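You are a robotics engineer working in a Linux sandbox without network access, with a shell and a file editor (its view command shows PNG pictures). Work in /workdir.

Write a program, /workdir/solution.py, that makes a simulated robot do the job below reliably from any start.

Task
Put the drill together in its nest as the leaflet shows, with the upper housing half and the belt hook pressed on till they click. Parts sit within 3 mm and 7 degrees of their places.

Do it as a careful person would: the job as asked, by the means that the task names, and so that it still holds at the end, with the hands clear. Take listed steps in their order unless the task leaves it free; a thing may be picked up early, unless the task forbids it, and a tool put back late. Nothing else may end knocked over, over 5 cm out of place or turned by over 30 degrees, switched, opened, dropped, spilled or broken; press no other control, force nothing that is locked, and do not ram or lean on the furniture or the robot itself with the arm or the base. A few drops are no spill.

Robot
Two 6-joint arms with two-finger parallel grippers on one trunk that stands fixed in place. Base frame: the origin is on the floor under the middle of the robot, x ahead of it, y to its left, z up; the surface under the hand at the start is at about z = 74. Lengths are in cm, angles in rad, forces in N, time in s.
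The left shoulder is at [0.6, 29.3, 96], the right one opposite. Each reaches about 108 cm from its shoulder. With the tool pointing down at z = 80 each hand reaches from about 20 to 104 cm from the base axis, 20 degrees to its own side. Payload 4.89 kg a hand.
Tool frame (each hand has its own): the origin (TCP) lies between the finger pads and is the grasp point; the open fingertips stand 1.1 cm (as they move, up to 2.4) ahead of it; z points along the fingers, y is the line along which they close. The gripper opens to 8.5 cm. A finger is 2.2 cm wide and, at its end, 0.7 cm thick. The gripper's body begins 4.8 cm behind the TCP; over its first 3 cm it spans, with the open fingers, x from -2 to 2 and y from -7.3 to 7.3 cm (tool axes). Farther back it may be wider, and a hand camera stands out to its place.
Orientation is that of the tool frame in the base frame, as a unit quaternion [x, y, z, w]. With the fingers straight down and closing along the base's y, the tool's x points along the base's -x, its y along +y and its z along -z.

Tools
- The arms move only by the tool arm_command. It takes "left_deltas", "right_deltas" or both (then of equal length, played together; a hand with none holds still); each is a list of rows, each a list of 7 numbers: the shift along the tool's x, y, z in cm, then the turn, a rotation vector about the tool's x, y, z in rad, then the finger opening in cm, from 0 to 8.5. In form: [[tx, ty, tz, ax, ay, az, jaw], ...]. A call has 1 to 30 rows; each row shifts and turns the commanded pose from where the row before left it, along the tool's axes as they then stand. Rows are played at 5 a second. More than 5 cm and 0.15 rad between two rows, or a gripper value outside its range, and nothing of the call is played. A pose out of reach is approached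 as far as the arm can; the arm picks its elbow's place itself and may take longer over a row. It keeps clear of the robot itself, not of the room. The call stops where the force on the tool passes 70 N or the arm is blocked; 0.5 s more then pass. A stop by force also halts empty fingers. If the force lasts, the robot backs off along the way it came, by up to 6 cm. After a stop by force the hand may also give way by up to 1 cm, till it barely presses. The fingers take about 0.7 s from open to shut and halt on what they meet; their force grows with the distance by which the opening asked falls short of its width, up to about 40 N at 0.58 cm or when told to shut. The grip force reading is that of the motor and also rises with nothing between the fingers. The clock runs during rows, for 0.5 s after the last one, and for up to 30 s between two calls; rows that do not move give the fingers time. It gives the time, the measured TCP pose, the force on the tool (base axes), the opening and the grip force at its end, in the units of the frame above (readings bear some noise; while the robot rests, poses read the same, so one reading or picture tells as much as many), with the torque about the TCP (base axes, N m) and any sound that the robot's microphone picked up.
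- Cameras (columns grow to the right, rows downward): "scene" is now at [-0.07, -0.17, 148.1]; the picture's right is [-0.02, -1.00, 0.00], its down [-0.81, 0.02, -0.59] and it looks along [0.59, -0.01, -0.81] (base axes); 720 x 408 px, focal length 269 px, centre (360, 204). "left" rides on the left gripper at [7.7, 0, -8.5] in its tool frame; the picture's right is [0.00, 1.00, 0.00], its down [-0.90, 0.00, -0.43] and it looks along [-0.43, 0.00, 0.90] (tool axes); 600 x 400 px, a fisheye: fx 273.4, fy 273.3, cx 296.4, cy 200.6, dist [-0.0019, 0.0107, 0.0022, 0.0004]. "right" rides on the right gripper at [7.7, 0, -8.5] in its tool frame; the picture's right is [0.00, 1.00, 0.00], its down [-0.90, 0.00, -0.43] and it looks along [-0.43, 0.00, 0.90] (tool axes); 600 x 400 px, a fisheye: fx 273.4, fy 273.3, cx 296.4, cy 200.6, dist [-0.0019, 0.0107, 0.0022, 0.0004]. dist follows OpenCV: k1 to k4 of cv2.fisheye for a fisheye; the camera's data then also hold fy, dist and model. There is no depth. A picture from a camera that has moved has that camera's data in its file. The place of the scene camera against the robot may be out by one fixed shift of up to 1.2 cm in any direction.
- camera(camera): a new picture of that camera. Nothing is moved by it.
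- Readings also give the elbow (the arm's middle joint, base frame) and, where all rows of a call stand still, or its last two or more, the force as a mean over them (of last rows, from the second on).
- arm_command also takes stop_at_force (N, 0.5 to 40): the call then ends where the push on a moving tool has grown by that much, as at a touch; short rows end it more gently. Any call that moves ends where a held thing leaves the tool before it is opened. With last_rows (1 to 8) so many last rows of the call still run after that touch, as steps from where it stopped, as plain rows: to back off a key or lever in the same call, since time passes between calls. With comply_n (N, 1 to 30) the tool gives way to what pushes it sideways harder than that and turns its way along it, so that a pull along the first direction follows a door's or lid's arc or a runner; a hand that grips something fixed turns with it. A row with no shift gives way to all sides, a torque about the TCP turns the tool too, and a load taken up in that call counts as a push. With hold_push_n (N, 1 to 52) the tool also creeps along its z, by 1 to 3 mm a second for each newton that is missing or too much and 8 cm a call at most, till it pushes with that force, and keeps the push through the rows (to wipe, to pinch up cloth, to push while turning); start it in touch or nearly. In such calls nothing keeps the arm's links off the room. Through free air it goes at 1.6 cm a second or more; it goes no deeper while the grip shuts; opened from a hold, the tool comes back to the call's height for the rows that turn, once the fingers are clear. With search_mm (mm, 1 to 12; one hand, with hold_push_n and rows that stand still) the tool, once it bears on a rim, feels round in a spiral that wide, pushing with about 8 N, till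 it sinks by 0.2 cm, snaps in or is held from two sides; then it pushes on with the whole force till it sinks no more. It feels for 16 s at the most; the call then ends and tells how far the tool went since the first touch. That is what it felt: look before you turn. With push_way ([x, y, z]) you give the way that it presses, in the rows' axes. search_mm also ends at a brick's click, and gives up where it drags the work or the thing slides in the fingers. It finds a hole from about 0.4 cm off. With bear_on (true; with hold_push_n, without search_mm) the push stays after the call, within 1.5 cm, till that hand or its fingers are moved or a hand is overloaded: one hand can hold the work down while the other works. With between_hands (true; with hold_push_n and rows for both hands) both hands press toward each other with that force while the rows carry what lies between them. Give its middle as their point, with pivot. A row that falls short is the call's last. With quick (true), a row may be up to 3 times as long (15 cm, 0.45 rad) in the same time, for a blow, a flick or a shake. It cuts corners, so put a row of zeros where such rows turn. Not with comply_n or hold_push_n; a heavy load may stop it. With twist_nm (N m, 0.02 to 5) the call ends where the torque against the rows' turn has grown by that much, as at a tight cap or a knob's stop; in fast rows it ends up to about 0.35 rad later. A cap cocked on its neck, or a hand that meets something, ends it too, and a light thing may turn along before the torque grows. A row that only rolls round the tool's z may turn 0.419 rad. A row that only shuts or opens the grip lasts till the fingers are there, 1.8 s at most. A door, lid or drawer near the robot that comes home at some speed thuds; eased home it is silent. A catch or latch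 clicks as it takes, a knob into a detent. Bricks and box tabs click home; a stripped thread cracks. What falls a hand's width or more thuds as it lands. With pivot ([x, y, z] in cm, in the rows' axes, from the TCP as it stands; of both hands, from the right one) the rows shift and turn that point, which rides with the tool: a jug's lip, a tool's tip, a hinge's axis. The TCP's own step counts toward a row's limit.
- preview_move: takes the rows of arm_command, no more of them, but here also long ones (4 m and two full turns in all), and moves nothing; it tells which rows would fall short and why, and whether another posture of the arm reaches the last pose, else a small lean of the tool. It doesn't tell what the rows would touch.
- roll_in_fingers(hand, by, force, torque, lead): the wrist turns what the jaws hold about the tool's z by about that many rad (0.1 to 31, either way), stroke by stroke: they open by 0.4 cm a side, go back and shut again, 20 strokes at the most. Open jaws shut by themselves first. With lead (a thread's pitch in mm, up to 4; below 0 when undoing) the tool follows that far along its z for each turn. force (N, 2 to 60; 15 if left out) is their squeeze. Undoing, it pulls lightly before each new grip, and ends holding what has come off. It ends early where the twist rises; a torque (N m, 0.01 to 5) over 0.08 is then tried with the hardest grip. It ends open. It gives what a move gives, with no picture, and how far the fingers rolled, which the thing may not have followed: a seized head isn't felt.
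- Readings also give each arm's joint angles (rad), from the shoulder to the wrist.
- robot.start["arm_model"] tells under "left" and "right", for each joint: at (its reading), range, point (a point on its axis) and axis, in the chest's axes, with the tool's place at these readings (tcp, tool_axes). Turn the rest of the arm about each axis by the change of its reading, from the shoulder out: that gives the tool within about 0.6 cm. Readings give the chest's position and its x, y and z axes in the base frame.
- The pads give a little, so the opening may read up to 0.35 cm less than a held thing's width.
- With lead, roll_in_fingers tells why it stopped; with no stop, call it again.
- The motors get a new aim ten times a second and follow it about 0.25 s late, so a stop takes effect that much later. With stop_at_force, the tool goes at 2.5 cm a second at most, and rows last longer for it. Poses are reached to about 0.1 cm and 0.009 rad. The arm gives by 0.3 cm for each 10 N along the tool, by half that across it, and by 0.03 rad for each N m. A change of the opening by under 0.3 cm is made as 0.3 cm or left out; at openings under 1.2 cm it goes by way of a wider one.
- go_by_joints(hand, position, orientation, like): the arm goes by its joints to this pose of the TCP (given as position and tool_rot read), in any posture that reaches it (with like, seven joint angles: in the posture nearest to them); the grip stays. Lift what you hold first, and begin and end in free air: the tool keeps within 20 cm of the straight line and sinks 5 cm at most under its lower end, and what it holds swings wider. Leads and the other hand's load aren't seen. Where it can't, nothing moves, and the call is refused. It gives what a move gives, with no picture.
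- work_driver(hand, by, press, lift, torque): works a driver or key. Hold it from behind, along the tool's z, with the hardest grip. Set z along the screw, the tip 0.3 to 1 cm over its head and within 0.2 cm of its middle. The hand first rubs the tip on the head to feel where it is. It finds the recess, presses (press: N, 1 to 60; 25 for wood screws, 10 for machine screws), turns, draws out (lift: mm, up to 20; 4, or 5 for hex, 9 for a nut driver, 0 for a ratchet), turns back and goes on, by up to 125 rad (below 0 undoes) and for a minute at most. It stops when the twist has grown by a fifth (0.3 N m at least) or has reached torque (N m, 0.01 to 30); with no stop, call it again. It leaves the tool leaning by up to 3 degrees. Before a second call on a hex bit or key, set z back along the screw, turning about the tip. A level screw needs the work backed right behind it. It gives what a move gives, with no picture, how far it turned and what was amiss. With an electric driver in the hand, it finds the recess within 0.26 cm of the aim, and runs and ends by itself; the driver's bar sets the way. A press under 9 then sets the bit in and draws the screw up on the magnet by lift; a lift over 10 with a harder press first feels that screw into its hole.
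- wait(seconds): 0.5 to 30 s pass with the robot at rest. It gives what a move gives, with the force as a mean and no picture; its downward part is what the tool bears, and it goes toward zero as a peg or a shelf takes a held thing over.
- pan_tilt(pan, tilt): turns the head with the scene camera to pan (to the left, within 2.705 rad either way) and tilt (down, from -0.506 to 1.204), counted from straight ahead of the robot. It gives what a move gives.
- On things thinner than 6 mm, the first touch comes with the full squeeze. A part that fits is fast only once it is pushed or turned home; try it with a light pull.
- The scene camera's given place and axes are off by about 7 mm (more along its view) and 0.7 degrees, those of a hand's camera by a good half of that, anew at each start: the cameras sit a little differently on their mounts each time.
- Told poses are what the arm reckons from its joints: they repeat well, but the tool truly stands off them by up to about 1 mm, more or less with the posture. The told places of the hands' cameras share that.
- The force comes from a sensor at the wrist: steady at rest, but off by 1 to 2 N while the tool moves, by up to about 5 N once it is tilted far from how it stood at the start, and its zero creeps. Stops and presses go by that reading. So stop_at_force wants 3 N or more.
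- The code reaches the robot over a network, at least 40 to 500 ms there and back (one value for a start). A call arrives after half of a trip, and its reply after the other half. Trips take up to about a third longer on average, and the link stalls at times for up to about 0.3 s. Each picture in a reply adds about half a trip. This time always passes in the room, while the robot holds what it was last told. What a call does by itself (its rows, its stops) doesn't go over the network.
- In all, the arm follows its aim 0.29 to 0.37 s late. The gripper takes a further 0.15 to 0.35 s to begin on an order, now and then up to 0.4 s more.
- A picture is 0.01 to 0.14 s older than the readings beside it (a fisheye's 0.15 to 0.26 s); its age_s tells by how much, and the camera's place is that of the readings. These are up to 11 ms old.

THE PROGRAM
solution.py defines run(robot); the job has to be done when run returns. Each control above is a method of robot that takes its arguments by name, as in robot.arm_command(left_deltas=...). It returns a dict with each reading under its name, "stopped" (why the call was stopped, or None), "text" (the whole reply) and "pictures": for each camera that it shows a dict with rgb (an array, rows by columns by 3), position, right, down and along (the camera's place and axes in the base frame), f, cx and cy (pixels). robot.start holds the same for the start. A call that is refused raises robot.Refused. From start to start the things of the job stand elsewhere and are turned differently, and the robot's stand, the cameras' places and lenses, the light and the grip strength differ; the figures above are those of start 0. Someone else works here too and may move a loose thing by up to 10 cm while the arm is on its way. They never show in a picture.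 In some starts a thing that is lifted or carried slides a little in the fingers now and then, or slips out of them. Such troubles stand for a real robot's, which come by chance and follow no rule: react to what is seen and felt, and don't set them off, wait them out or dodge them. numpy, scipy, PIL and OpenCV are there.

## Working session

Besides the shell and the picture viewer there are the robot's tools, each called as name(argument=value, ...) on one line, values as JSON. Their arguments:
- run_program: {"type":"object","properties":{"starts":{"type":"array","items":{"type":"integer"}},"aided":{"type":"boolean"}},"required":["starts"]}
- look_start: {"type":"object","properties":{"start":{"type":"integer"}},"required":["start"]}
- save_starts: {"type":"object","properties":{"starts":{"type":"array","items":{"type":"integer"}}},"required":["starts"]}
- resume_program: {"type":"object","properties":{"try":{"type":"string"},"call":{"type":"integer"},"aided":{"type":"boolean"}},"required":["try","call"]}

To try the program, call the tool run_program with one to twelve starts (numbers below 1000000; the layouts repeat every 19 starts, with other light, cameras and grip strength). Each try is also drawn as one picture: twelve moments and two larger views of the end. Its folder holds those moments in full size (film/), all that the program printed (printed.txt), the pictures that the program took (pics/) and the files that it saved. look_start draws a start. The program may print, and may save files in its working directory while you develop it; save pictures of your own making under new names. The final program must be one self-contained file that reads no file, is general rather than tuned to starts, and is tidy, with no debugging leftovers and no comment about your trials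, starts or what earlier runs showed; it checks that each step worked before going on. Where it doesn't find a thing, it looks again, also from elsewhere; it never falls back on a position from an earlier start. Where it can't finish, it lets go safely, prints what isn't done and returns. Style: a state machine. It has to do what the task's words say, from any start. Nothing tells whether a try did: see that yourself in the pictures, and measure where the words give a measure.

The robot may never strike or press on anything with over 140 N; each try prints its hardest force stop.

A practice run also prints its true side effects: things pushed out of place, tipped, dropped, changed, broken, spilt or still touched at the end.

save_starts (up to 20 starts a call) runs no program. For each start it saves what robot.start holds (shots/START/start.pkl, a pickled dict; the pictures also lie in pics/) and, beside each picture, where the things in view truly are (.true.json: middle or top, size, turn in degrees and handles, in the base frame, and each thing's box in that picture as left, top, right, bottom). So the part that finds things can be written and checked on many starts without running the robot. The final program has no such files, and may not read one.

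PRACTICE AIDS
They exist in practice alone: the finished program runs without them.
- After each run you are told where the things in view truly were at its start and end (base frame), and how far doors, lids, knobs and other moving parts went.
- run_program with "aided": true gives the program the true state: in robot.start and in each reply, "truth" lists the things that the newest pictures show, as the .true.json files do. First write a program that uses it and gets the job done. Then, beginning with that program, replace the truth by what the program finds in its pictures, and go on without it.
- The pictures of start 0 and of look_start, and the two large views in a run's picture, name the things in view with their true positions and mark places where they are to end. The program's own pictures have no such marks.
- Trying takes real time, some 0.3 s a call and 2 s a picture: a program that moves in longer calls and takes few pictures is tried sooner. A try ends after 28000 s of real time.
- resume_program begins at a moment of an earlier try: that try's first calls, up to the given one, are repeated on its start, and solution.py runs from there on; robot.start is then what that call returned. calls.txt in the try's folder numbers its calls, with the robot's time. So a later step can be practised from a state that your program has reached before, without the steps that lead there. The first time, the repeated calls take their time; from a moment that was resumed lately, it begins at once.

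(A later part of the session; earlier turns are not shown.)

```bash
cd /workdir && ls && wc -l src/*.py
```

```text
dev
pics
runs
shots
solution.py
src
start0
v
   323 src/a_geometry.py
   207 src/b_models.py
   250 src/c_vision.py
   248 src/d_search.py
   202 src/e_arms.py
   233 src/f_parts.py
   180 src/g_plans.py
   372 src/h_work.py
   267 src/i_job.py
  2282 total
030: runs are PARALLEL in this 4GB sandbox; 8 at once thrashed memory and 7 were cut (33,35,74,37,38,58,42 used; 22 ok). Use <=5 per call
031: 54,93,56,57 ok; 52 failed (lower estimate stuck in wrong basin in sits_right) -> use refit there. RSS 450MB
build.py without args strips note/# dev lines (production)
```

```bash
cd /workdir && cat src/i_job.py
```

```text
# ----------------------------------------------------------------------------
# The job, as a state machine.
# ----------------------------------------------------------------------------

State = enum.Enum("State", "FIND_BENCH SURVEY CHOOSE SEARCH INSPECT TAKE SET_ASIDE PUT_IN "
                           "LIFT_OUT PRESS PRESS_AGAIN CHECK LOOK_INSIDE RECOVER FINISH DONE")

SEARCH_ORDER = (0, 8, 1, 4, 6, 2, 7, 9, 3, 5)   # The plainest parts first.
MOST_MISSES = 2
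MOST_TRIES = 20
MOST_SETBACKS = 25


class Job(Worker):
    """Each state is a method of the same name that gives the next state."""

    def __init__(self, robot):
        super().__init__(robot)
        self.part = self.plan = None
        self.final = False
        self.setbacks = 0

    def run(self, state=State.FIND_BENCH):
        while state is not State.DONE:
            try:
                state = getattr(self, state.name.lower())()
            except (Setback, self.robot.Refused) as setback:
                print(f"{state.name}: {setback}")
                self.setbacks += 1
                if state is State.FINISH:
                    break
                state = State.RECOVER if self.setbacks < MOST_SETBACKS else State.FINISH
        self.report()

    def find_bench(self):
        """Find the nest and the leaflet, with more pictures if the first ones do not do."""
        scene, views = self.scene, self.first_views
        for y in (20, 35, 12):
            fixture = scene.find_fixture(views)
            if fixture.quality > 0.35:
                scene.fixture.lies_at(fixture.pose)
                leaflet = scene.find_leaflet(views)
                if leaflet.quality > 0.5 and leaflet.share > 0.04:
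                    scene.leaflet.lies_at(leaflet.pose)
                    return State.SURVEY
            outward = [pointing_down((58, y * arm.side), 110, 0) @ turn("y", -20) for arm in self.arms]
            views = views[-2:] + [self.look_from(arm, pose) for arm, pose in zip(self.arms, outward)]
        print("The nest and the leaflet are not to be seen.")
        return State.FINISH

    def survey(self):
        """Look over the bench, calibrate both cameras on the way, and find the parts."""
        scene, views, poses = self.scene, [], []
        for arm, first in zip(self.arms, self.first_views):
            own = [first] + self.look_over_bench(arm)
            poses.append(self.calibrate(arm, own))
            views += own
        scene.fixture.pose = between(*poses, 2)[0]
        scene.fixture.pose[2, 3] = TABLE
        for arm, pose in zip(self.arms, poses):
            arm.mount.bias += scene.fixture.position - pose[:3, 3]
        scene.leaflet.lies_at(scene.find_leaflet(views).pose)
        for part in (scene.parts[i] for i in SEARCH_ORDER):
            matches = scene.search(part, views)
            if matches: note("survey", part, matches[0].pose, quality=matches[0].quality, merits=np.array([m.merit for m in matches[:2]]))  # dev
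            if matches and matches[0].quality > 0.4:
                part.lies_at(matches[0].pose)
            elif matches:
                part.lost(carry(matches[0].pose, part.shape.middle))
        return State.CHOOSE

    def choose(self):
        """Pick the part to deal with next: a missing one, one in the way, or the next step's."""
        scene = self.scene
        for arm in self.arms:
            if arm.popped:
                print("A catch has sprung open.")
                arm.popped = scene.upper.seated = scene.hook.seated = False
        step = next((p for p in scene.parts if not p.seated), None)
        if step is None:
            return State.FINISH
        missing = [scene.parts[i] for i in SEARCH_ORDER if not scene.parts[i].found]
        if step.clicked and scene.at_goal(step) and not missing:
            self.part = step
            return State.PRESS_AGAIN
        in_the_way = [p for p in reversed(scene.loose()) if (p is not step or p is scene.upper)
                      and gap(p, self.planner.room_for_drill(), 1.0) < 1.0]
        self.part = (missing + in_the_way + [step])[0]
        self.final = not missing and not in_the_way
        self.part.tries += 1
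        note("choose", self.part, None, save=True)
        if self.part.tries > MOST_TRIES:
            return State.FINISH
        if missing:
            return State.SEARCH
        return State.LOOK_INSIDE if self.final and step is scene.upper else State.INSPECT

    def search(self):
        """Look for a part round where it was last seen, then all over the bench."""
        part = self.part
        rounds = [lambda: self.look_round(part.last_seen)] if part.last_seen is not None else []
        rounds += [lambda yaw=yaw: [view for arm in self.arms for view in self.look_over_bench(arm, 23, yaw)]
                   for yaw in (35, -35)]
        for look in rounds:
            views = look()
            self.scene.review(views)
            for match in self.scene.search(part, views)[:3]:
                part.lies_at(match.pose)
                if self.measure(part, self.look_closely(self.nearest_arm(part.middle), part)):
                    return State.CHOOSE
                part.found = False
        print(f"The {part.name} is nowhere to be seen.")
        return State.FINISH

    def inspect(self):
        """Measure the part and its neighbours from close by, and plan the move."""
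        part, scene = self.part, self.scene
        plan = self.planner.for_part(part, self.final, scene.bodies(part))
        views = self.look_closely(plan.arm if plan else self.nearest_arm(part.middle), part)
        scene.review(views, part)
        if not self.measure(part, views):
            part.lost(part.middle)
            return State.CHOOSE
        if self.final and part in scene.inner and scene.at_goal(part):
            part.seated = True
            return State.CHOOSE
        for other in scene.loose(part):
            if other.small and gap(part, other, 4) < 4:
                self.measure(other, views)
        if not all(p.found for p in scene.parts):
            return State.CHOOSE
        self.plan = self.planner.for_part(part, self.final, scene.bodies(part))
        if self.plan:
            return State.TAKE
        self.part, self.final = self.planner.blocker(part, self.final), False
        if self.part is None or self.part.tries > MOST_TRIES:
            raise Setback(f"there is no way to take the {part.name}")
        self.part.tries += 1
        return State.INSPECT

    def take(self):
        plan = self.plan
        if not self.still_there(plan):
            plan.part.lost(plan.part.middle)
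        if not all(p.found for p in self.scene.parts):
            return State.CHOOSE
        self.grasp(plan)
        if not plan.part.small:
            self.measure_load(plan, plan.arm.look())
        return State.PUT_IN if plan.final else State.SET_ASIDE

    def set_aside(self):
        """Lay the load on its free spot."""
        plan = self.plan
        view = self.look_from(plan.arm, shift(z=4) @ plan.tool_at_target())
        self.measure_load(plan, view)
        self.make_sure_of_room(plan, [view])
        if self.lower_onto(plan, 0.6) > 0.6:
            raise Setback(f"something is under the {plan.part.name}")
        self.let_go(plan)
        return State.CHOOSE

    def put_in(self):
        """Lower the load into its place, feeling for it if it catches on a rim. The upper
        half could knock other parts that way, so it is first aimed anew."""
        plan, part = self.plan, self.plan.part
        plan.arm.clicked = False
        self.make_sure_of_room(plan, self.aim(plan))
        caught = self.lower_onto(plan, part.travel + 0.3) > part.proud + 0.27
        if caught and (plan.misses or part is not self.scene.upper):
            self.feel_in(plan)
        if plan.arm.popped and not plan.arm.clicked:
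            raise Setback("the housing has to be closed again first")
        if plan.height_left() > part.proud + 0.27:
            return State.LIFT_OUT
        if part.proud:
            return State.PRESS
        self.let_go(plan)
        return State.CHECK

    def lift_out(self):
        """Raise a load that has not gone in."""
        plan = self.plan
        plan.arm.move(shift(z=plan.part.travel + 1) @ plan.arm.pose, stride=0.4)
        plan.misses += 1
        if plan.misses > MOST_MISSES:
            raise Setback(f"the {plan.part.name} does not go in")
        return State.PUT_IN

    def press(self):
        """Press the load home. Without a click it is put in once more, and then left to the fingertips."""
        plan = self.plan
        note("prepress", plan.part, None, save=True)
        plan.part.clicked = self.push_home(plan.arm)
        note("pressed", plan.part, None, left=plan.height_left(), clicked=plan.arm.clicked)
        if not plan.part.clicked and (not plan.misses or plan.height_left() > 0.2):
            return State.LIFT_OUT
        self.let_go(plan)
        return State.CHECK

    def press_again(self):
        """Press with the fingertips on a part that sits right but may not be fast."""
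        self.part.clicked |= self.push_with_fingertips(self.plan.arm, self.part)
        return State.CHECK if self.part.clicked else State.CHOOSE

    def check(self):
        """See whether the part sits in its place, and is fast if it has to be."""
        part, scene = self.part, self.scene
        views = self.look_closely(self.plan.arm, part)
        sits = self.sits_right(part, views)
        part.seated = part.clicked if part.proud else sits
        if part.clicked and not sits:
            part.lies_at(scene.goal_of(part))
        if part is scene.lower and sits:
            part.pose = levelled(part.pose, scene.goal_of(part)[2, 3])
        scene.review(views)
        print(f"{part.name}: {'in place' if part.seated else 'not in place yet'}")
        return State.PRESS_AGAIN if sits and not part.seated else State.CHOOSE

    def look_inside(self):
        """Make sure that the inner parts still sit right before the housing is closed."""
        scene, arm = self.scene, self.plan.arm
        views = self.look_closely(arm, scene.lower)
        for part in scene.inner:
            part.seated = self.sits_right(part, views) or self.sits_right(part, self.look_closely(arm, part))
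        return State.INSPECT if all(part.seated for part in scene.inner) else State.CHOOSE

    def recover(self):
        """Get the hands clear, and lay down what is still held."""
        if not self.scene.leaflet.found:
            return State.FIND_BENCH
        if self.plan is None:
            return State.CHOOSE if any(p.found for p in self.scene.parts) else State.SURVEY
        plan, arm = self.plan, self.plan.arm
        if arm.load and self.holds(plan):
            arm.move(shift(z=arm.lift_needed(arm.pose, CRUISE + 1.5)) @ arm.pose, stride=1.0)
            plan.target, plan.final = self.planner.spot_for_load(plan), False
            if plan.target is None:
                raise Setback(f"there is no spot for the {plan.part.name}")
            arm.travel(shift(z=4) @ plan.tool_at_target(), self.scene.bodies())
            self.lower_onto(plan, 2.0)
            self.let_go(plan)
            return State.CHOOSE
        if arm.load:
            plan.part.lost(arm.pose[:3, 3])
            arm.load = None
        if arm.lift_needed(arm.pose, CRUISE + 2) > 0:
            arm.set_jaw(max(plan.opening, arm.width))
            self.withdraw(arm)
        return State.CHOOSE

    def finish(self):
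        """Let go of anything held, at the height of what is under it, and get the hands clear."""
        for arm in self.arms:
            if arm.load:
                arm.move(shift(z=TABLE - arm.bodies_at(arm.pose)[1].lowest()) @ arm.pose, stride=0.4, stop_at_force=5)
                self.let_go(self.plan)
            self.park(arm)
        return State.DONE

    def report(self):
        left = [part.name for part in self.scene.parts if not part.seated]
        print(f"Not done: {', '.join(left)}." if left else "The drill is put together.")


def run(robot):
    Job(robot).run()
```

```bash
cd /workdir && cat src/h_work.py
```

```text
# ----------------------------------------------------------------------------
# What the robot can do: look, take, put down and press.
# ----------------------------------------------------------------------------

# Where the hands look from, in the frame of the nest: x, y and the turn of the tool.
SURVEY = {"right": [(14, 7, 60), (38, 7, 10), (36, -15, -20), (10, -15, 0)],
          "left": [(-10, -15, 0), (-34, -15, 20), (-36, 7, -10), (-10, 5, -60)]}


def pointing_down(place, height, yaw):
    return shift(place[0], place[1], height) @ turn("z", yaw) @ DOWN


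class Slip:
    """What a view tells of how a load has slid down or swung between the fingers. Where
    the camera looks along the way down, only a shift across its sight shows."""

    def __init__(self, load, grip, view):
        self.view, self.shape = view, load.shape
        self.evidence = Evidence(Backdrop(view, []), load.shape, carry(view.tool, load.middle), load.shape.radius + 2)
        self.pinch = shift(*carry(inverse(grip.pose), grip.pinch))
        down = -view.tool[2, :3] * (1, 0, 1)
        across = np.cross((0, 1, 0), unit((self.pinch - inverse(TOOL_IN_CAMERA))[:3, 3]))
        self.way = down if abs(down @ across) > 0.35 else across
        depth = 2 * (finger_reach(grip.width) - self.pinch[2, 3])
        self.slides, self.swings = np.array(list(itertools.product(
            np.arange(-0.4, depth + 0.2, 0.05), range(-60, 61, 2)))).T
        self.guesses = np.array([shift(*slide * self.way) @ self.about_pinch("y", swing)
                                 for slide, swing in zip(self.slides, self.swings)]) @ load.pose

    def about_pinch(self, axis, degrees):
        return self.pinch @ turn(axis, degrees) @ inverse(self.pinch)

    def agreement(self, pose):
        _, _, edges, length, _ = self.evidence.exactly(self.view.tool @ pose)
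        return edges / (length + 1)

    def rough_agreement(self, poses):
        _, _, edges, length, _ = self.evidence.roughly(self.view.tool @ poses, 0.05)
        return edges / (length + 1)

    def fitted(self, pose, freedom, reaches):
        body = Body(self.shape, pose, held=True)
        fit([self.view], [body], [freedom], reaches)
        return body.pose

    def plain(self):
        """The likeliest pose that is still square to the pads."""
        small, way = self.shape.radius < 5, abs(self.way)
        best = np.argmax(self.rough_agreement(self.guesses) - 0.2 * small * (self.swings != 0)
                         - 0.03 * np.hypot(self.slides / 0.3, self.swings / 5) ** 0.7)
        freedom = np.r_[0.03 + 0.1 * way, np.radians([0.5, 1.5, 0.5])]
        if small:
            freedom = np.r_[0.005 + 0.1 * way, np.radians([0.2, 1.5 if self.swings[best] else 0.1, 0.2])]
        return self.fitted(self.guesses[best], freedom, (3, 2, 1.5))

    def twisted(self):
        """Likely poses of a rounded load, which can twist as it slides."""
        stacks = [self.about_pinch("z", twist) @ self.guesses[::2] for twist in range(-6, 7)]
        merits = np.concatenate([self.rough_agreement(stack) for stack in stacks])
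        poses = best_distinct(self.shape, np.concatenate(stacks), merits, 6, 0.5)
        for reaches in ((6, 5, 4, 3, 2), (4, 3, 2, 1.5)):
            poses = [self.fitted(pose, leeway(0.1, 0.1, 1.5, 1.5), reaches) for pose in poses]
        return poses


class Worker:
    """The two arms, and the scene that they see and change."""

    def __init__(self, robot):
        readings = dict(robot.start)
        self.robot, self.scene = robot, Scene()
        self.arms = [Arm(robot, name, readings) for name in ("left", "right")]
        self.planner = Planner(self.scene, self.arms)
        self.first_views = [arm.view_of(robot.start["pictures"][arm.name]) for arm in self.arms]

    # Moving about

    def park(self, arm):
        place = pointing_down((35, 58 * arm.side), 103, 0)
        if apart(arm.pose, place)[0] > 2:
            arm.travel(place, self.scene.bodies())

    def use(self, arm):
        """Make room for one arm."""
        for other in self.arms:
            if other is not arm:
                self.park(other)

    def within_reach(self, arm, pose, obstacles):
        """The pose, drawn back towards the arm as far as it has to be."""
        back = -turn("z", arm.posture(pose).pan)[:3, 0]
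        for distance in (0, 3, 6, 9, 13, 18):
            nearer = shift(*back * distance) @ pose
            if arm.can_be_at(nearer, obstacles, 1.2):
                return nearer
        return None

    def look_from(self, arm, pose):
        self.use(arm)
        arm.travel(pose, self.scene.bodies())
        return arm.look()

    # Looking

    def look_over_bench(self, arm, height=20.0, yaw=0.0):
        """Pictures of this arm's side of the bench."""
        self.use(arm)
        poses = [pointing_down(carry(self.scene.fixture.pose, (x, y, 0)), TABLE + height, angle + yaw)
                 for x, y, angle in SURVEY[arm.name]]
        poses = [self.within_reach(arm, pose, self.scene.bodies()) for pose in poses]
        return [self.look_from(arm, pose) for pose in poses if pose is not None]

    def calibrate(self, arm, views):
        """Find how a camera sits from the fixtures and the fingers; gives the fixtures' pose."""
        fixture = Body(self.scene.fixture.shape, self.scene.fixture.pose)
        fixture.pose[2, 3] = TABLE
        fit(views, [fixture], [leeway(1.5, 0.02, 0.05, 1.5)], (12, 12, 10, 8, 6, 4, 3, 2, 2), mounts=[arm.mount])
        fingers = Body(pads_shape(views[-1].opening), SAME, held=True, name="fingers")
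        fit(views, [fixture, fingers], [leeway(0.5, 0.15, 0.1, 0.5), leeway(0.03, 0.02, 0.02, 0.02)],
            (5, 4, 3, 2, 2, 1.5, 1.5), mounts=[arm.mount])
        return fixture.pose

    def viewpoints(self, arm, part, pose):
        """Two poses of the tool from which a part shows well, and from different sides."""
        body, obstacles = Body(part.shape, pose), self.scene.bodies(part)
        top = carry(pose, part.shape.corners)[:, 2].max()
        height = max(CRUISE + 1.3, top + (5 if part.small else 9))
        points = carry(pose, part.shape.skin[part.shape.skin_seen(carry(inverse(pose), body.middle + 30 * UP))[0][::3]])
        options = []
        for yaw in range(-180, 180, 30):
            tool = self.within_reach(arm, pointing_down(body.middle, height, yaw), obstacles + [body])
            if tool is not None:
                eye = (tool @ inverse(TOOL_IN_CAMERA))[:3, 3]
                shown = np.ones(len(points), bool)
                for other in obstacles:
                    back = inverse(other.pose)
                    shown &= ~other.shape.hides(carry(back, points), carry(back, eye))
                options.append((shown.mean() + 2 * arm.ease(tool) - 0.03 * np.linalg.norm(eye - body.middle),
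                                unit(eye - body.middle), tool))
        if len(options) < 2:
            return None
        pair = max(itertools.combinations(options, 2),
                   key=lambda p: p[0][0] + p[1][0] + 1.5 * min(np.linalg.norm(p[0][1] - p[1][1]), 0.75))
        return sorted((option[2] for option in pair), key=lambda tool: apart(tool, arm.pose)[1])

    def look_round(self, place):
        """Two pictures of the surroundings of a place."""
        arm = self.nearest_arm(place)
        self.use(arm)
        if arm.jaw < OPEN:
            arm.set_jaw(OPEN)
        pan = arm.posture(pointing_down(place, TABLE + 16, 0)).pan
        poses = [self.within_reach(arm, pointing_down(place, TABLE + 16, pan + yaw), self.scene.bodies())
                 for yaw in (-60, 60)]
        return [self.look_from(arm, pose) for pose in poses if pose is not None]

    def look_closely(self, arm, part):
        """Two close pictures of a part."""
        self.use(arm)
        if arm.jaw < OPEN:
            arm.set_jaw(OPEN)
        tools = self.viewpoints(arm, part, part.pose)
        if tools is None:
            raise Setback(f"the {arm.name} hand cannot get a look at the {part.name}")
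        return [self.look_from(arm, tool) for tool in tools]

    def measure(self, part, views):
        """Take a part's pose from close views of it; tells whether they show it."""
        scene = self.scene
        match = scene.match_at(part, part.middle, 0.8, scene.backdrops(part, views))
        note("measure", part, match.pose, quality=match.quality, share=match.share, views=views)
        on_housing = carry(match.pose, part.shape.middle)[2] > TABLE + 4
        if match.quality < (0.35 if on_housing else 0.5 if part.small else 0.42) or match.share < 0.35:
            return False
        part.lies_at(match.pose)
        return True

    def nearest_arm(self, place):
        return max(self.arms, key=lambda arm: arm.side * place[1])

    # Taking

    def still_there(self, plan):
        """Go above a part and look at it once more."""
        arm, part = plan.arm, plan.part
        before = part.pose @ plan.grip.pose @ shift(z=-APPROACH)
        view = self.look_from(arm, shift(z=arm.lift_needed(before, CRUISE)) @ before)
        self.scene.review([view], part)
        seen = Body(part.shape, part.pose)
        fit([view], [seen], [leeway(0.3, 0.01, 0.1, 4)], (6, 4, 3, 2, 1.5), self.scene.bodies(part))
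        distance, angle = apart(seen.pose, part.pose)
        match = self.scene.match_of(part, seen.pose, [view])
        note("relook", part, seen.pose, distance=distance, angle=angle, quality=match.quality, share=match.share)
        if match.share < 0.25:
            return True
        if match.quality < 0.3 or distance > 0.35 or angle > 6:
            return False
        part.lies_at(seen.pose)
        return True

    def grasp(self, plan):
        """Go down to a part, close the fingers on it and lift it. A low part that is
        only to be set aside is taken right down at the table."""
        arm, part, grip = plan.arm, plan.part, plan.grip
        room = carry(part.pose, grip.tips)[:, 2].min() - part.lowest()
        tool = shift(z=0.03 - room if 0 < room < 0.3 and part.small and not plan.final else 0) @ part.pose @ grip.pose
        before = tool @ shift(z=-APPROACH)
        arm.set_jaw(plan.opening)
        if arm.move(before, stride=1.0, stop_at_force=10):
            raise Setback(f"the hand met something above the {part.name}")
        arm.settle(before)
        arm.move(tool @ inverse(before) @ arm.pose, stride=0.45, stop_at_force=6)
        if apart(arm.pose, tool)[0] > 0.3:
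            raise Setback(f"the fingers did not get down to the {part.name}")
        held = inverse(arm.pose) @ part.pose
        arm.set_jaw(grip.width - 0.9)
        note("grasp", part, part.pose, miss=(inverse(tool) @ arm.pose)[:3, 3], width=arm.width, want=grip.width, force=arm.reading("grasp_force"))
        if not self.holds(plan):
            raise Setback(f"the fingers did not close on the {part.name}")
        arm.load = Body(part.shape, between_pads(held, grip), held=True)
        part.lost(part.middle)
        if (arm.move(shift(z=3) @ arm.pose, stride=0.8, rest=0)
                or arm.move(shift(z=arm.lift_needed(arm.pose, CRUISE)) @ arm.pose, stride=2.0)):
            raise Setback(f"the {part.name} did not come up")

    @staticmethod
    def holds(plan):
        return -0.5 < plan.arm.width - plan.grip.width < 0.25 and plan.arm.reading("grasp_force") > 8

    def measure_load(self, plan, view):
        """See how the part sits in the fingers."""
        load, part = plan.arm.load, plan.part
        if not self.holds(plan):
            raise Setback(f"the {part.name} has slipped out")
        slip = Slip(load, plan.grip, view)
        pose, twists = slip.plain(), part in (self.scene.lower, self.scene.upper)
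        if twists:
            pose = max([pose, *slip.twisted()], key=lambda p: slip.agreement(p) + 0.06 * (p is pose))
        note("in hand", part, view.tool @ pose, moved=(pose - load.pose)[:3, 3], turned=np.degrees(step_between(load.pose, pose)[3:]).round(1), quality=slip.agreement(pose), views=[view])
        if slip.agreement(pose) < (0.4 if twists else 0.15):
            raise Setback(f"the {part.name} sits in the fingers in a way that cannot be made out")
        load.pose = pose

    # Putting

    def lower_onto(self, plan, height):
        """Bring the load to a height over its target, then down till it touches.
        Gives how far short of the target it stays."""
        arm = plan.arm
        entry = shift(z=height) @ plan.tool_at_target()
        if arm.move(entry, stride=0.6, stop_at_force=8):
            return plan.height_left()
        arm.settle(entry)
        note("entry", plan.part, arm.pose @ arm.load.pose, miss=step_between(entry, arm.pose)[:3], save=True)
        beyond = 0.35 if plan.final and plan.part.drop else 0.6
        arm.move(shift(z=-height - beyond) @ arm.pose, stride=0.2, stop_at_force=6)
        note("touch", plan.part, arm.pose @ arm.load.pose, left=plan.height_left(), stopped=bool(arm.readings["stopped"]), force=arm.force)
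        return plan.height_left()

    def let_go(self, plan):
        arm = plan.arm
        plan.part.lies_at(arm.pose @ arm.load.pose)
        arm.load = None
        arm.set_jaw(plan.grip.width + LET_GO)
        self.withdraw(arm)
        arm.set_jaw(OPEN)

    @staticmethod
    def withdraw(arm):
        """Back out along the fingers, then rise."""
        back = arm.pose @ shift(z=-APPROACH)
        arm.move(back, stride=0.7, rest=0)
        arm.move(shift(z=max(3.0, arm.lift_needed(back, CRUISE))) @ back, stride=2.0)

    def aim(self, plan):
        """Carry the load over its place, and measure both from there. A housing half
        hides its place, so that is first seen with the hand turned aside."""
        arm, part, scene = plan.arm, plan.part, self.scene
        base = scene.fixture if part is scene.lower else scene.upper if part is scene.hook else scene.lower
        hover = shift(z=part.travel + 2) @ plan.tool_at_target()
        asides = [shift(*hover[:3, 3] + 3 * UP) @ turn("z", yaw) @ pose_of(rotation=hover[:3, :3])
                  for yaw in (55, -55) if part is scene.upper]
        asides = [pose for pose in asides if arm.can_be_at(pose, scene.bodies(), 1.2)
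                  and abs(arm.posture(pose).roll - arm.posture(hover).roll) < 90]
        views = [self.look_from(arm, pose) for pose in sorted(asides, key=lambda p: apart(p, arm.pose)[1])[:1] + [hover]]
        self.measure_load(plan, views[-1])
        seen = scene.refit(base, views)
        note("base", base, seen, moved=step_between(base.pose, seen)[:3], views=views)
        plan.target = seen @ inverse(base.pose) @ plan.aim
        return views

    def make_sure_of_room(self, plan, views):
        """Check that nothing has come to lie where the load and the hand have to go."""
        scene, arm = self.scene, plan.arm
        scene.review(views)
        for part in scene.parts:
            if not part.found and part is not plan.part:
                for match in scene.search(part, views)[:1]:
                    if match.quality > 0.55 and match.share > 0.5:
                        part.lies_at(match.pose)
        if (any(gap(Body(plan.part.shape, plan.target), other, 0.3) < 0.3 for other in scene.loose())
                or not self.planner.can_put(arm, plan.tool_at_target(), plan.grip, scene.bodies(), -0.15)):
            raise Setback(f"there is no room to put the {plan.part.name} down")

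    def feel_in(self, plan):
        """Feel round for the pocket with the load."""
        plan.arm.push(8, rows=2, search_mm=4)
        note("search", plan.part, plan.arm.pose @ plan.arm.load.pose, off=step_between(plan.target, plan.arm.pose @ plan.arm.load.pose)[:3], text=True)

    # Pressing

    @staticmethod
    def push_home(arm):
        """Push harder and harder till there is a click."""
        for force in (14, 25, 35):
            if not arm.clicked:
                arm.push(force, rows=10)
        return arm.clicked

    def push_with_fingertips(self, arm, part):
        """Press on a part from above with the fingers shut; tells whether it clicked."""
        spot = carry(part.pose, part.press_spot)
        self.use(arm)
        arm.set_jaw(0)
        tools = [pointing_down(spot, spot[2] + finger_reach(0) + 1, heading(part.pose[:3, 0]) + yaw)
                 for yaw in (90, -90)]
        tool = max(tools, key=arm.ease)
        arm.travel(shift(z=2) @ tool, self.scene.bodies())
        arm.clicked = False
        arm.move(tool)
        arm.settle(tool)
        touched = arm.move(shift(z=-2) @ arm.pose, stride=0.2, stop_at_force=6)
        clicked = bool(touched) and self.push_home(arm)
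        self.withdraw(arm)
        return clicked

    # Checking

    def sits_right(self, part, views):
        """Measure a part at its place; tells whether it sits as it should."""
        scene = self.scene
        if part is not scene.lower and gap(scene.upper, scene.lower, 1) >= 1:
            scene.lower.pose = scene.refit(scene.lower, views)
        goal = min((scene.goal_of(part) @ twin for twin in part.twins), key=lambda pose: apart(pose, part.pose)[1])
        near = Body(part.shape, goal)
        fit(views, [near], [leeway(0.15, 0.1, 2, 2)], (4, 3, 2, 2, 1.5), scene.bodies(part))
        match = scene.match_of(part, near.pose, views)
        first = match.quality  # dev
        if match.quality < 0.6:
            guesses = np.array([shift(x, y, z) @ goal for x in (-0.3, 0, 0.3) for y in (-0.3, 0, 0.3)
                                for z in (0, 0.4, 0.8)])
            backdrops = scene.backdrops(part, views)
            others = [locate(part.shape, guesses, backdrops, scene.bodies(part), leeway(0.5, 0.5, 8, 8))]
            others += [scene.match_at(part, near.middle, 0.5, backdrops)] if part.small else []
            other = max(others, key=lambda other: other.quality)
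            if other.quality > match.quality + 0.18 and other.edges > match.edges + 0.13:
                match = other
        part.lies_at(match.pose)
        distance, angle = part.off_from(part.pose, goal)
        note("seat", part, part.pose, off=(inverse(scene.goal_of(part)) @ part.pose)[:3, 3], angle=angle, q=first, q2=match.quality, views=views)
        if match.quality < 0.2:
            part.lost(part.middle)
        return part.found and scene.at_goal(part)


def between_pads(held, grip):
    """A part's pose in the tool once the pads have centred it and turned it square."""
    pinched = pose_of(grip.pinch, grip.pose[:3, :3])
    miss = held @ pinched
    square = spin(np.cross(miss[:3, 1], (0, 1, 0))) @ miss[:3, :3]
    return pose_of(miss[:3, 3] * (1, 0, 1), square) @ inverse(pinched)
```

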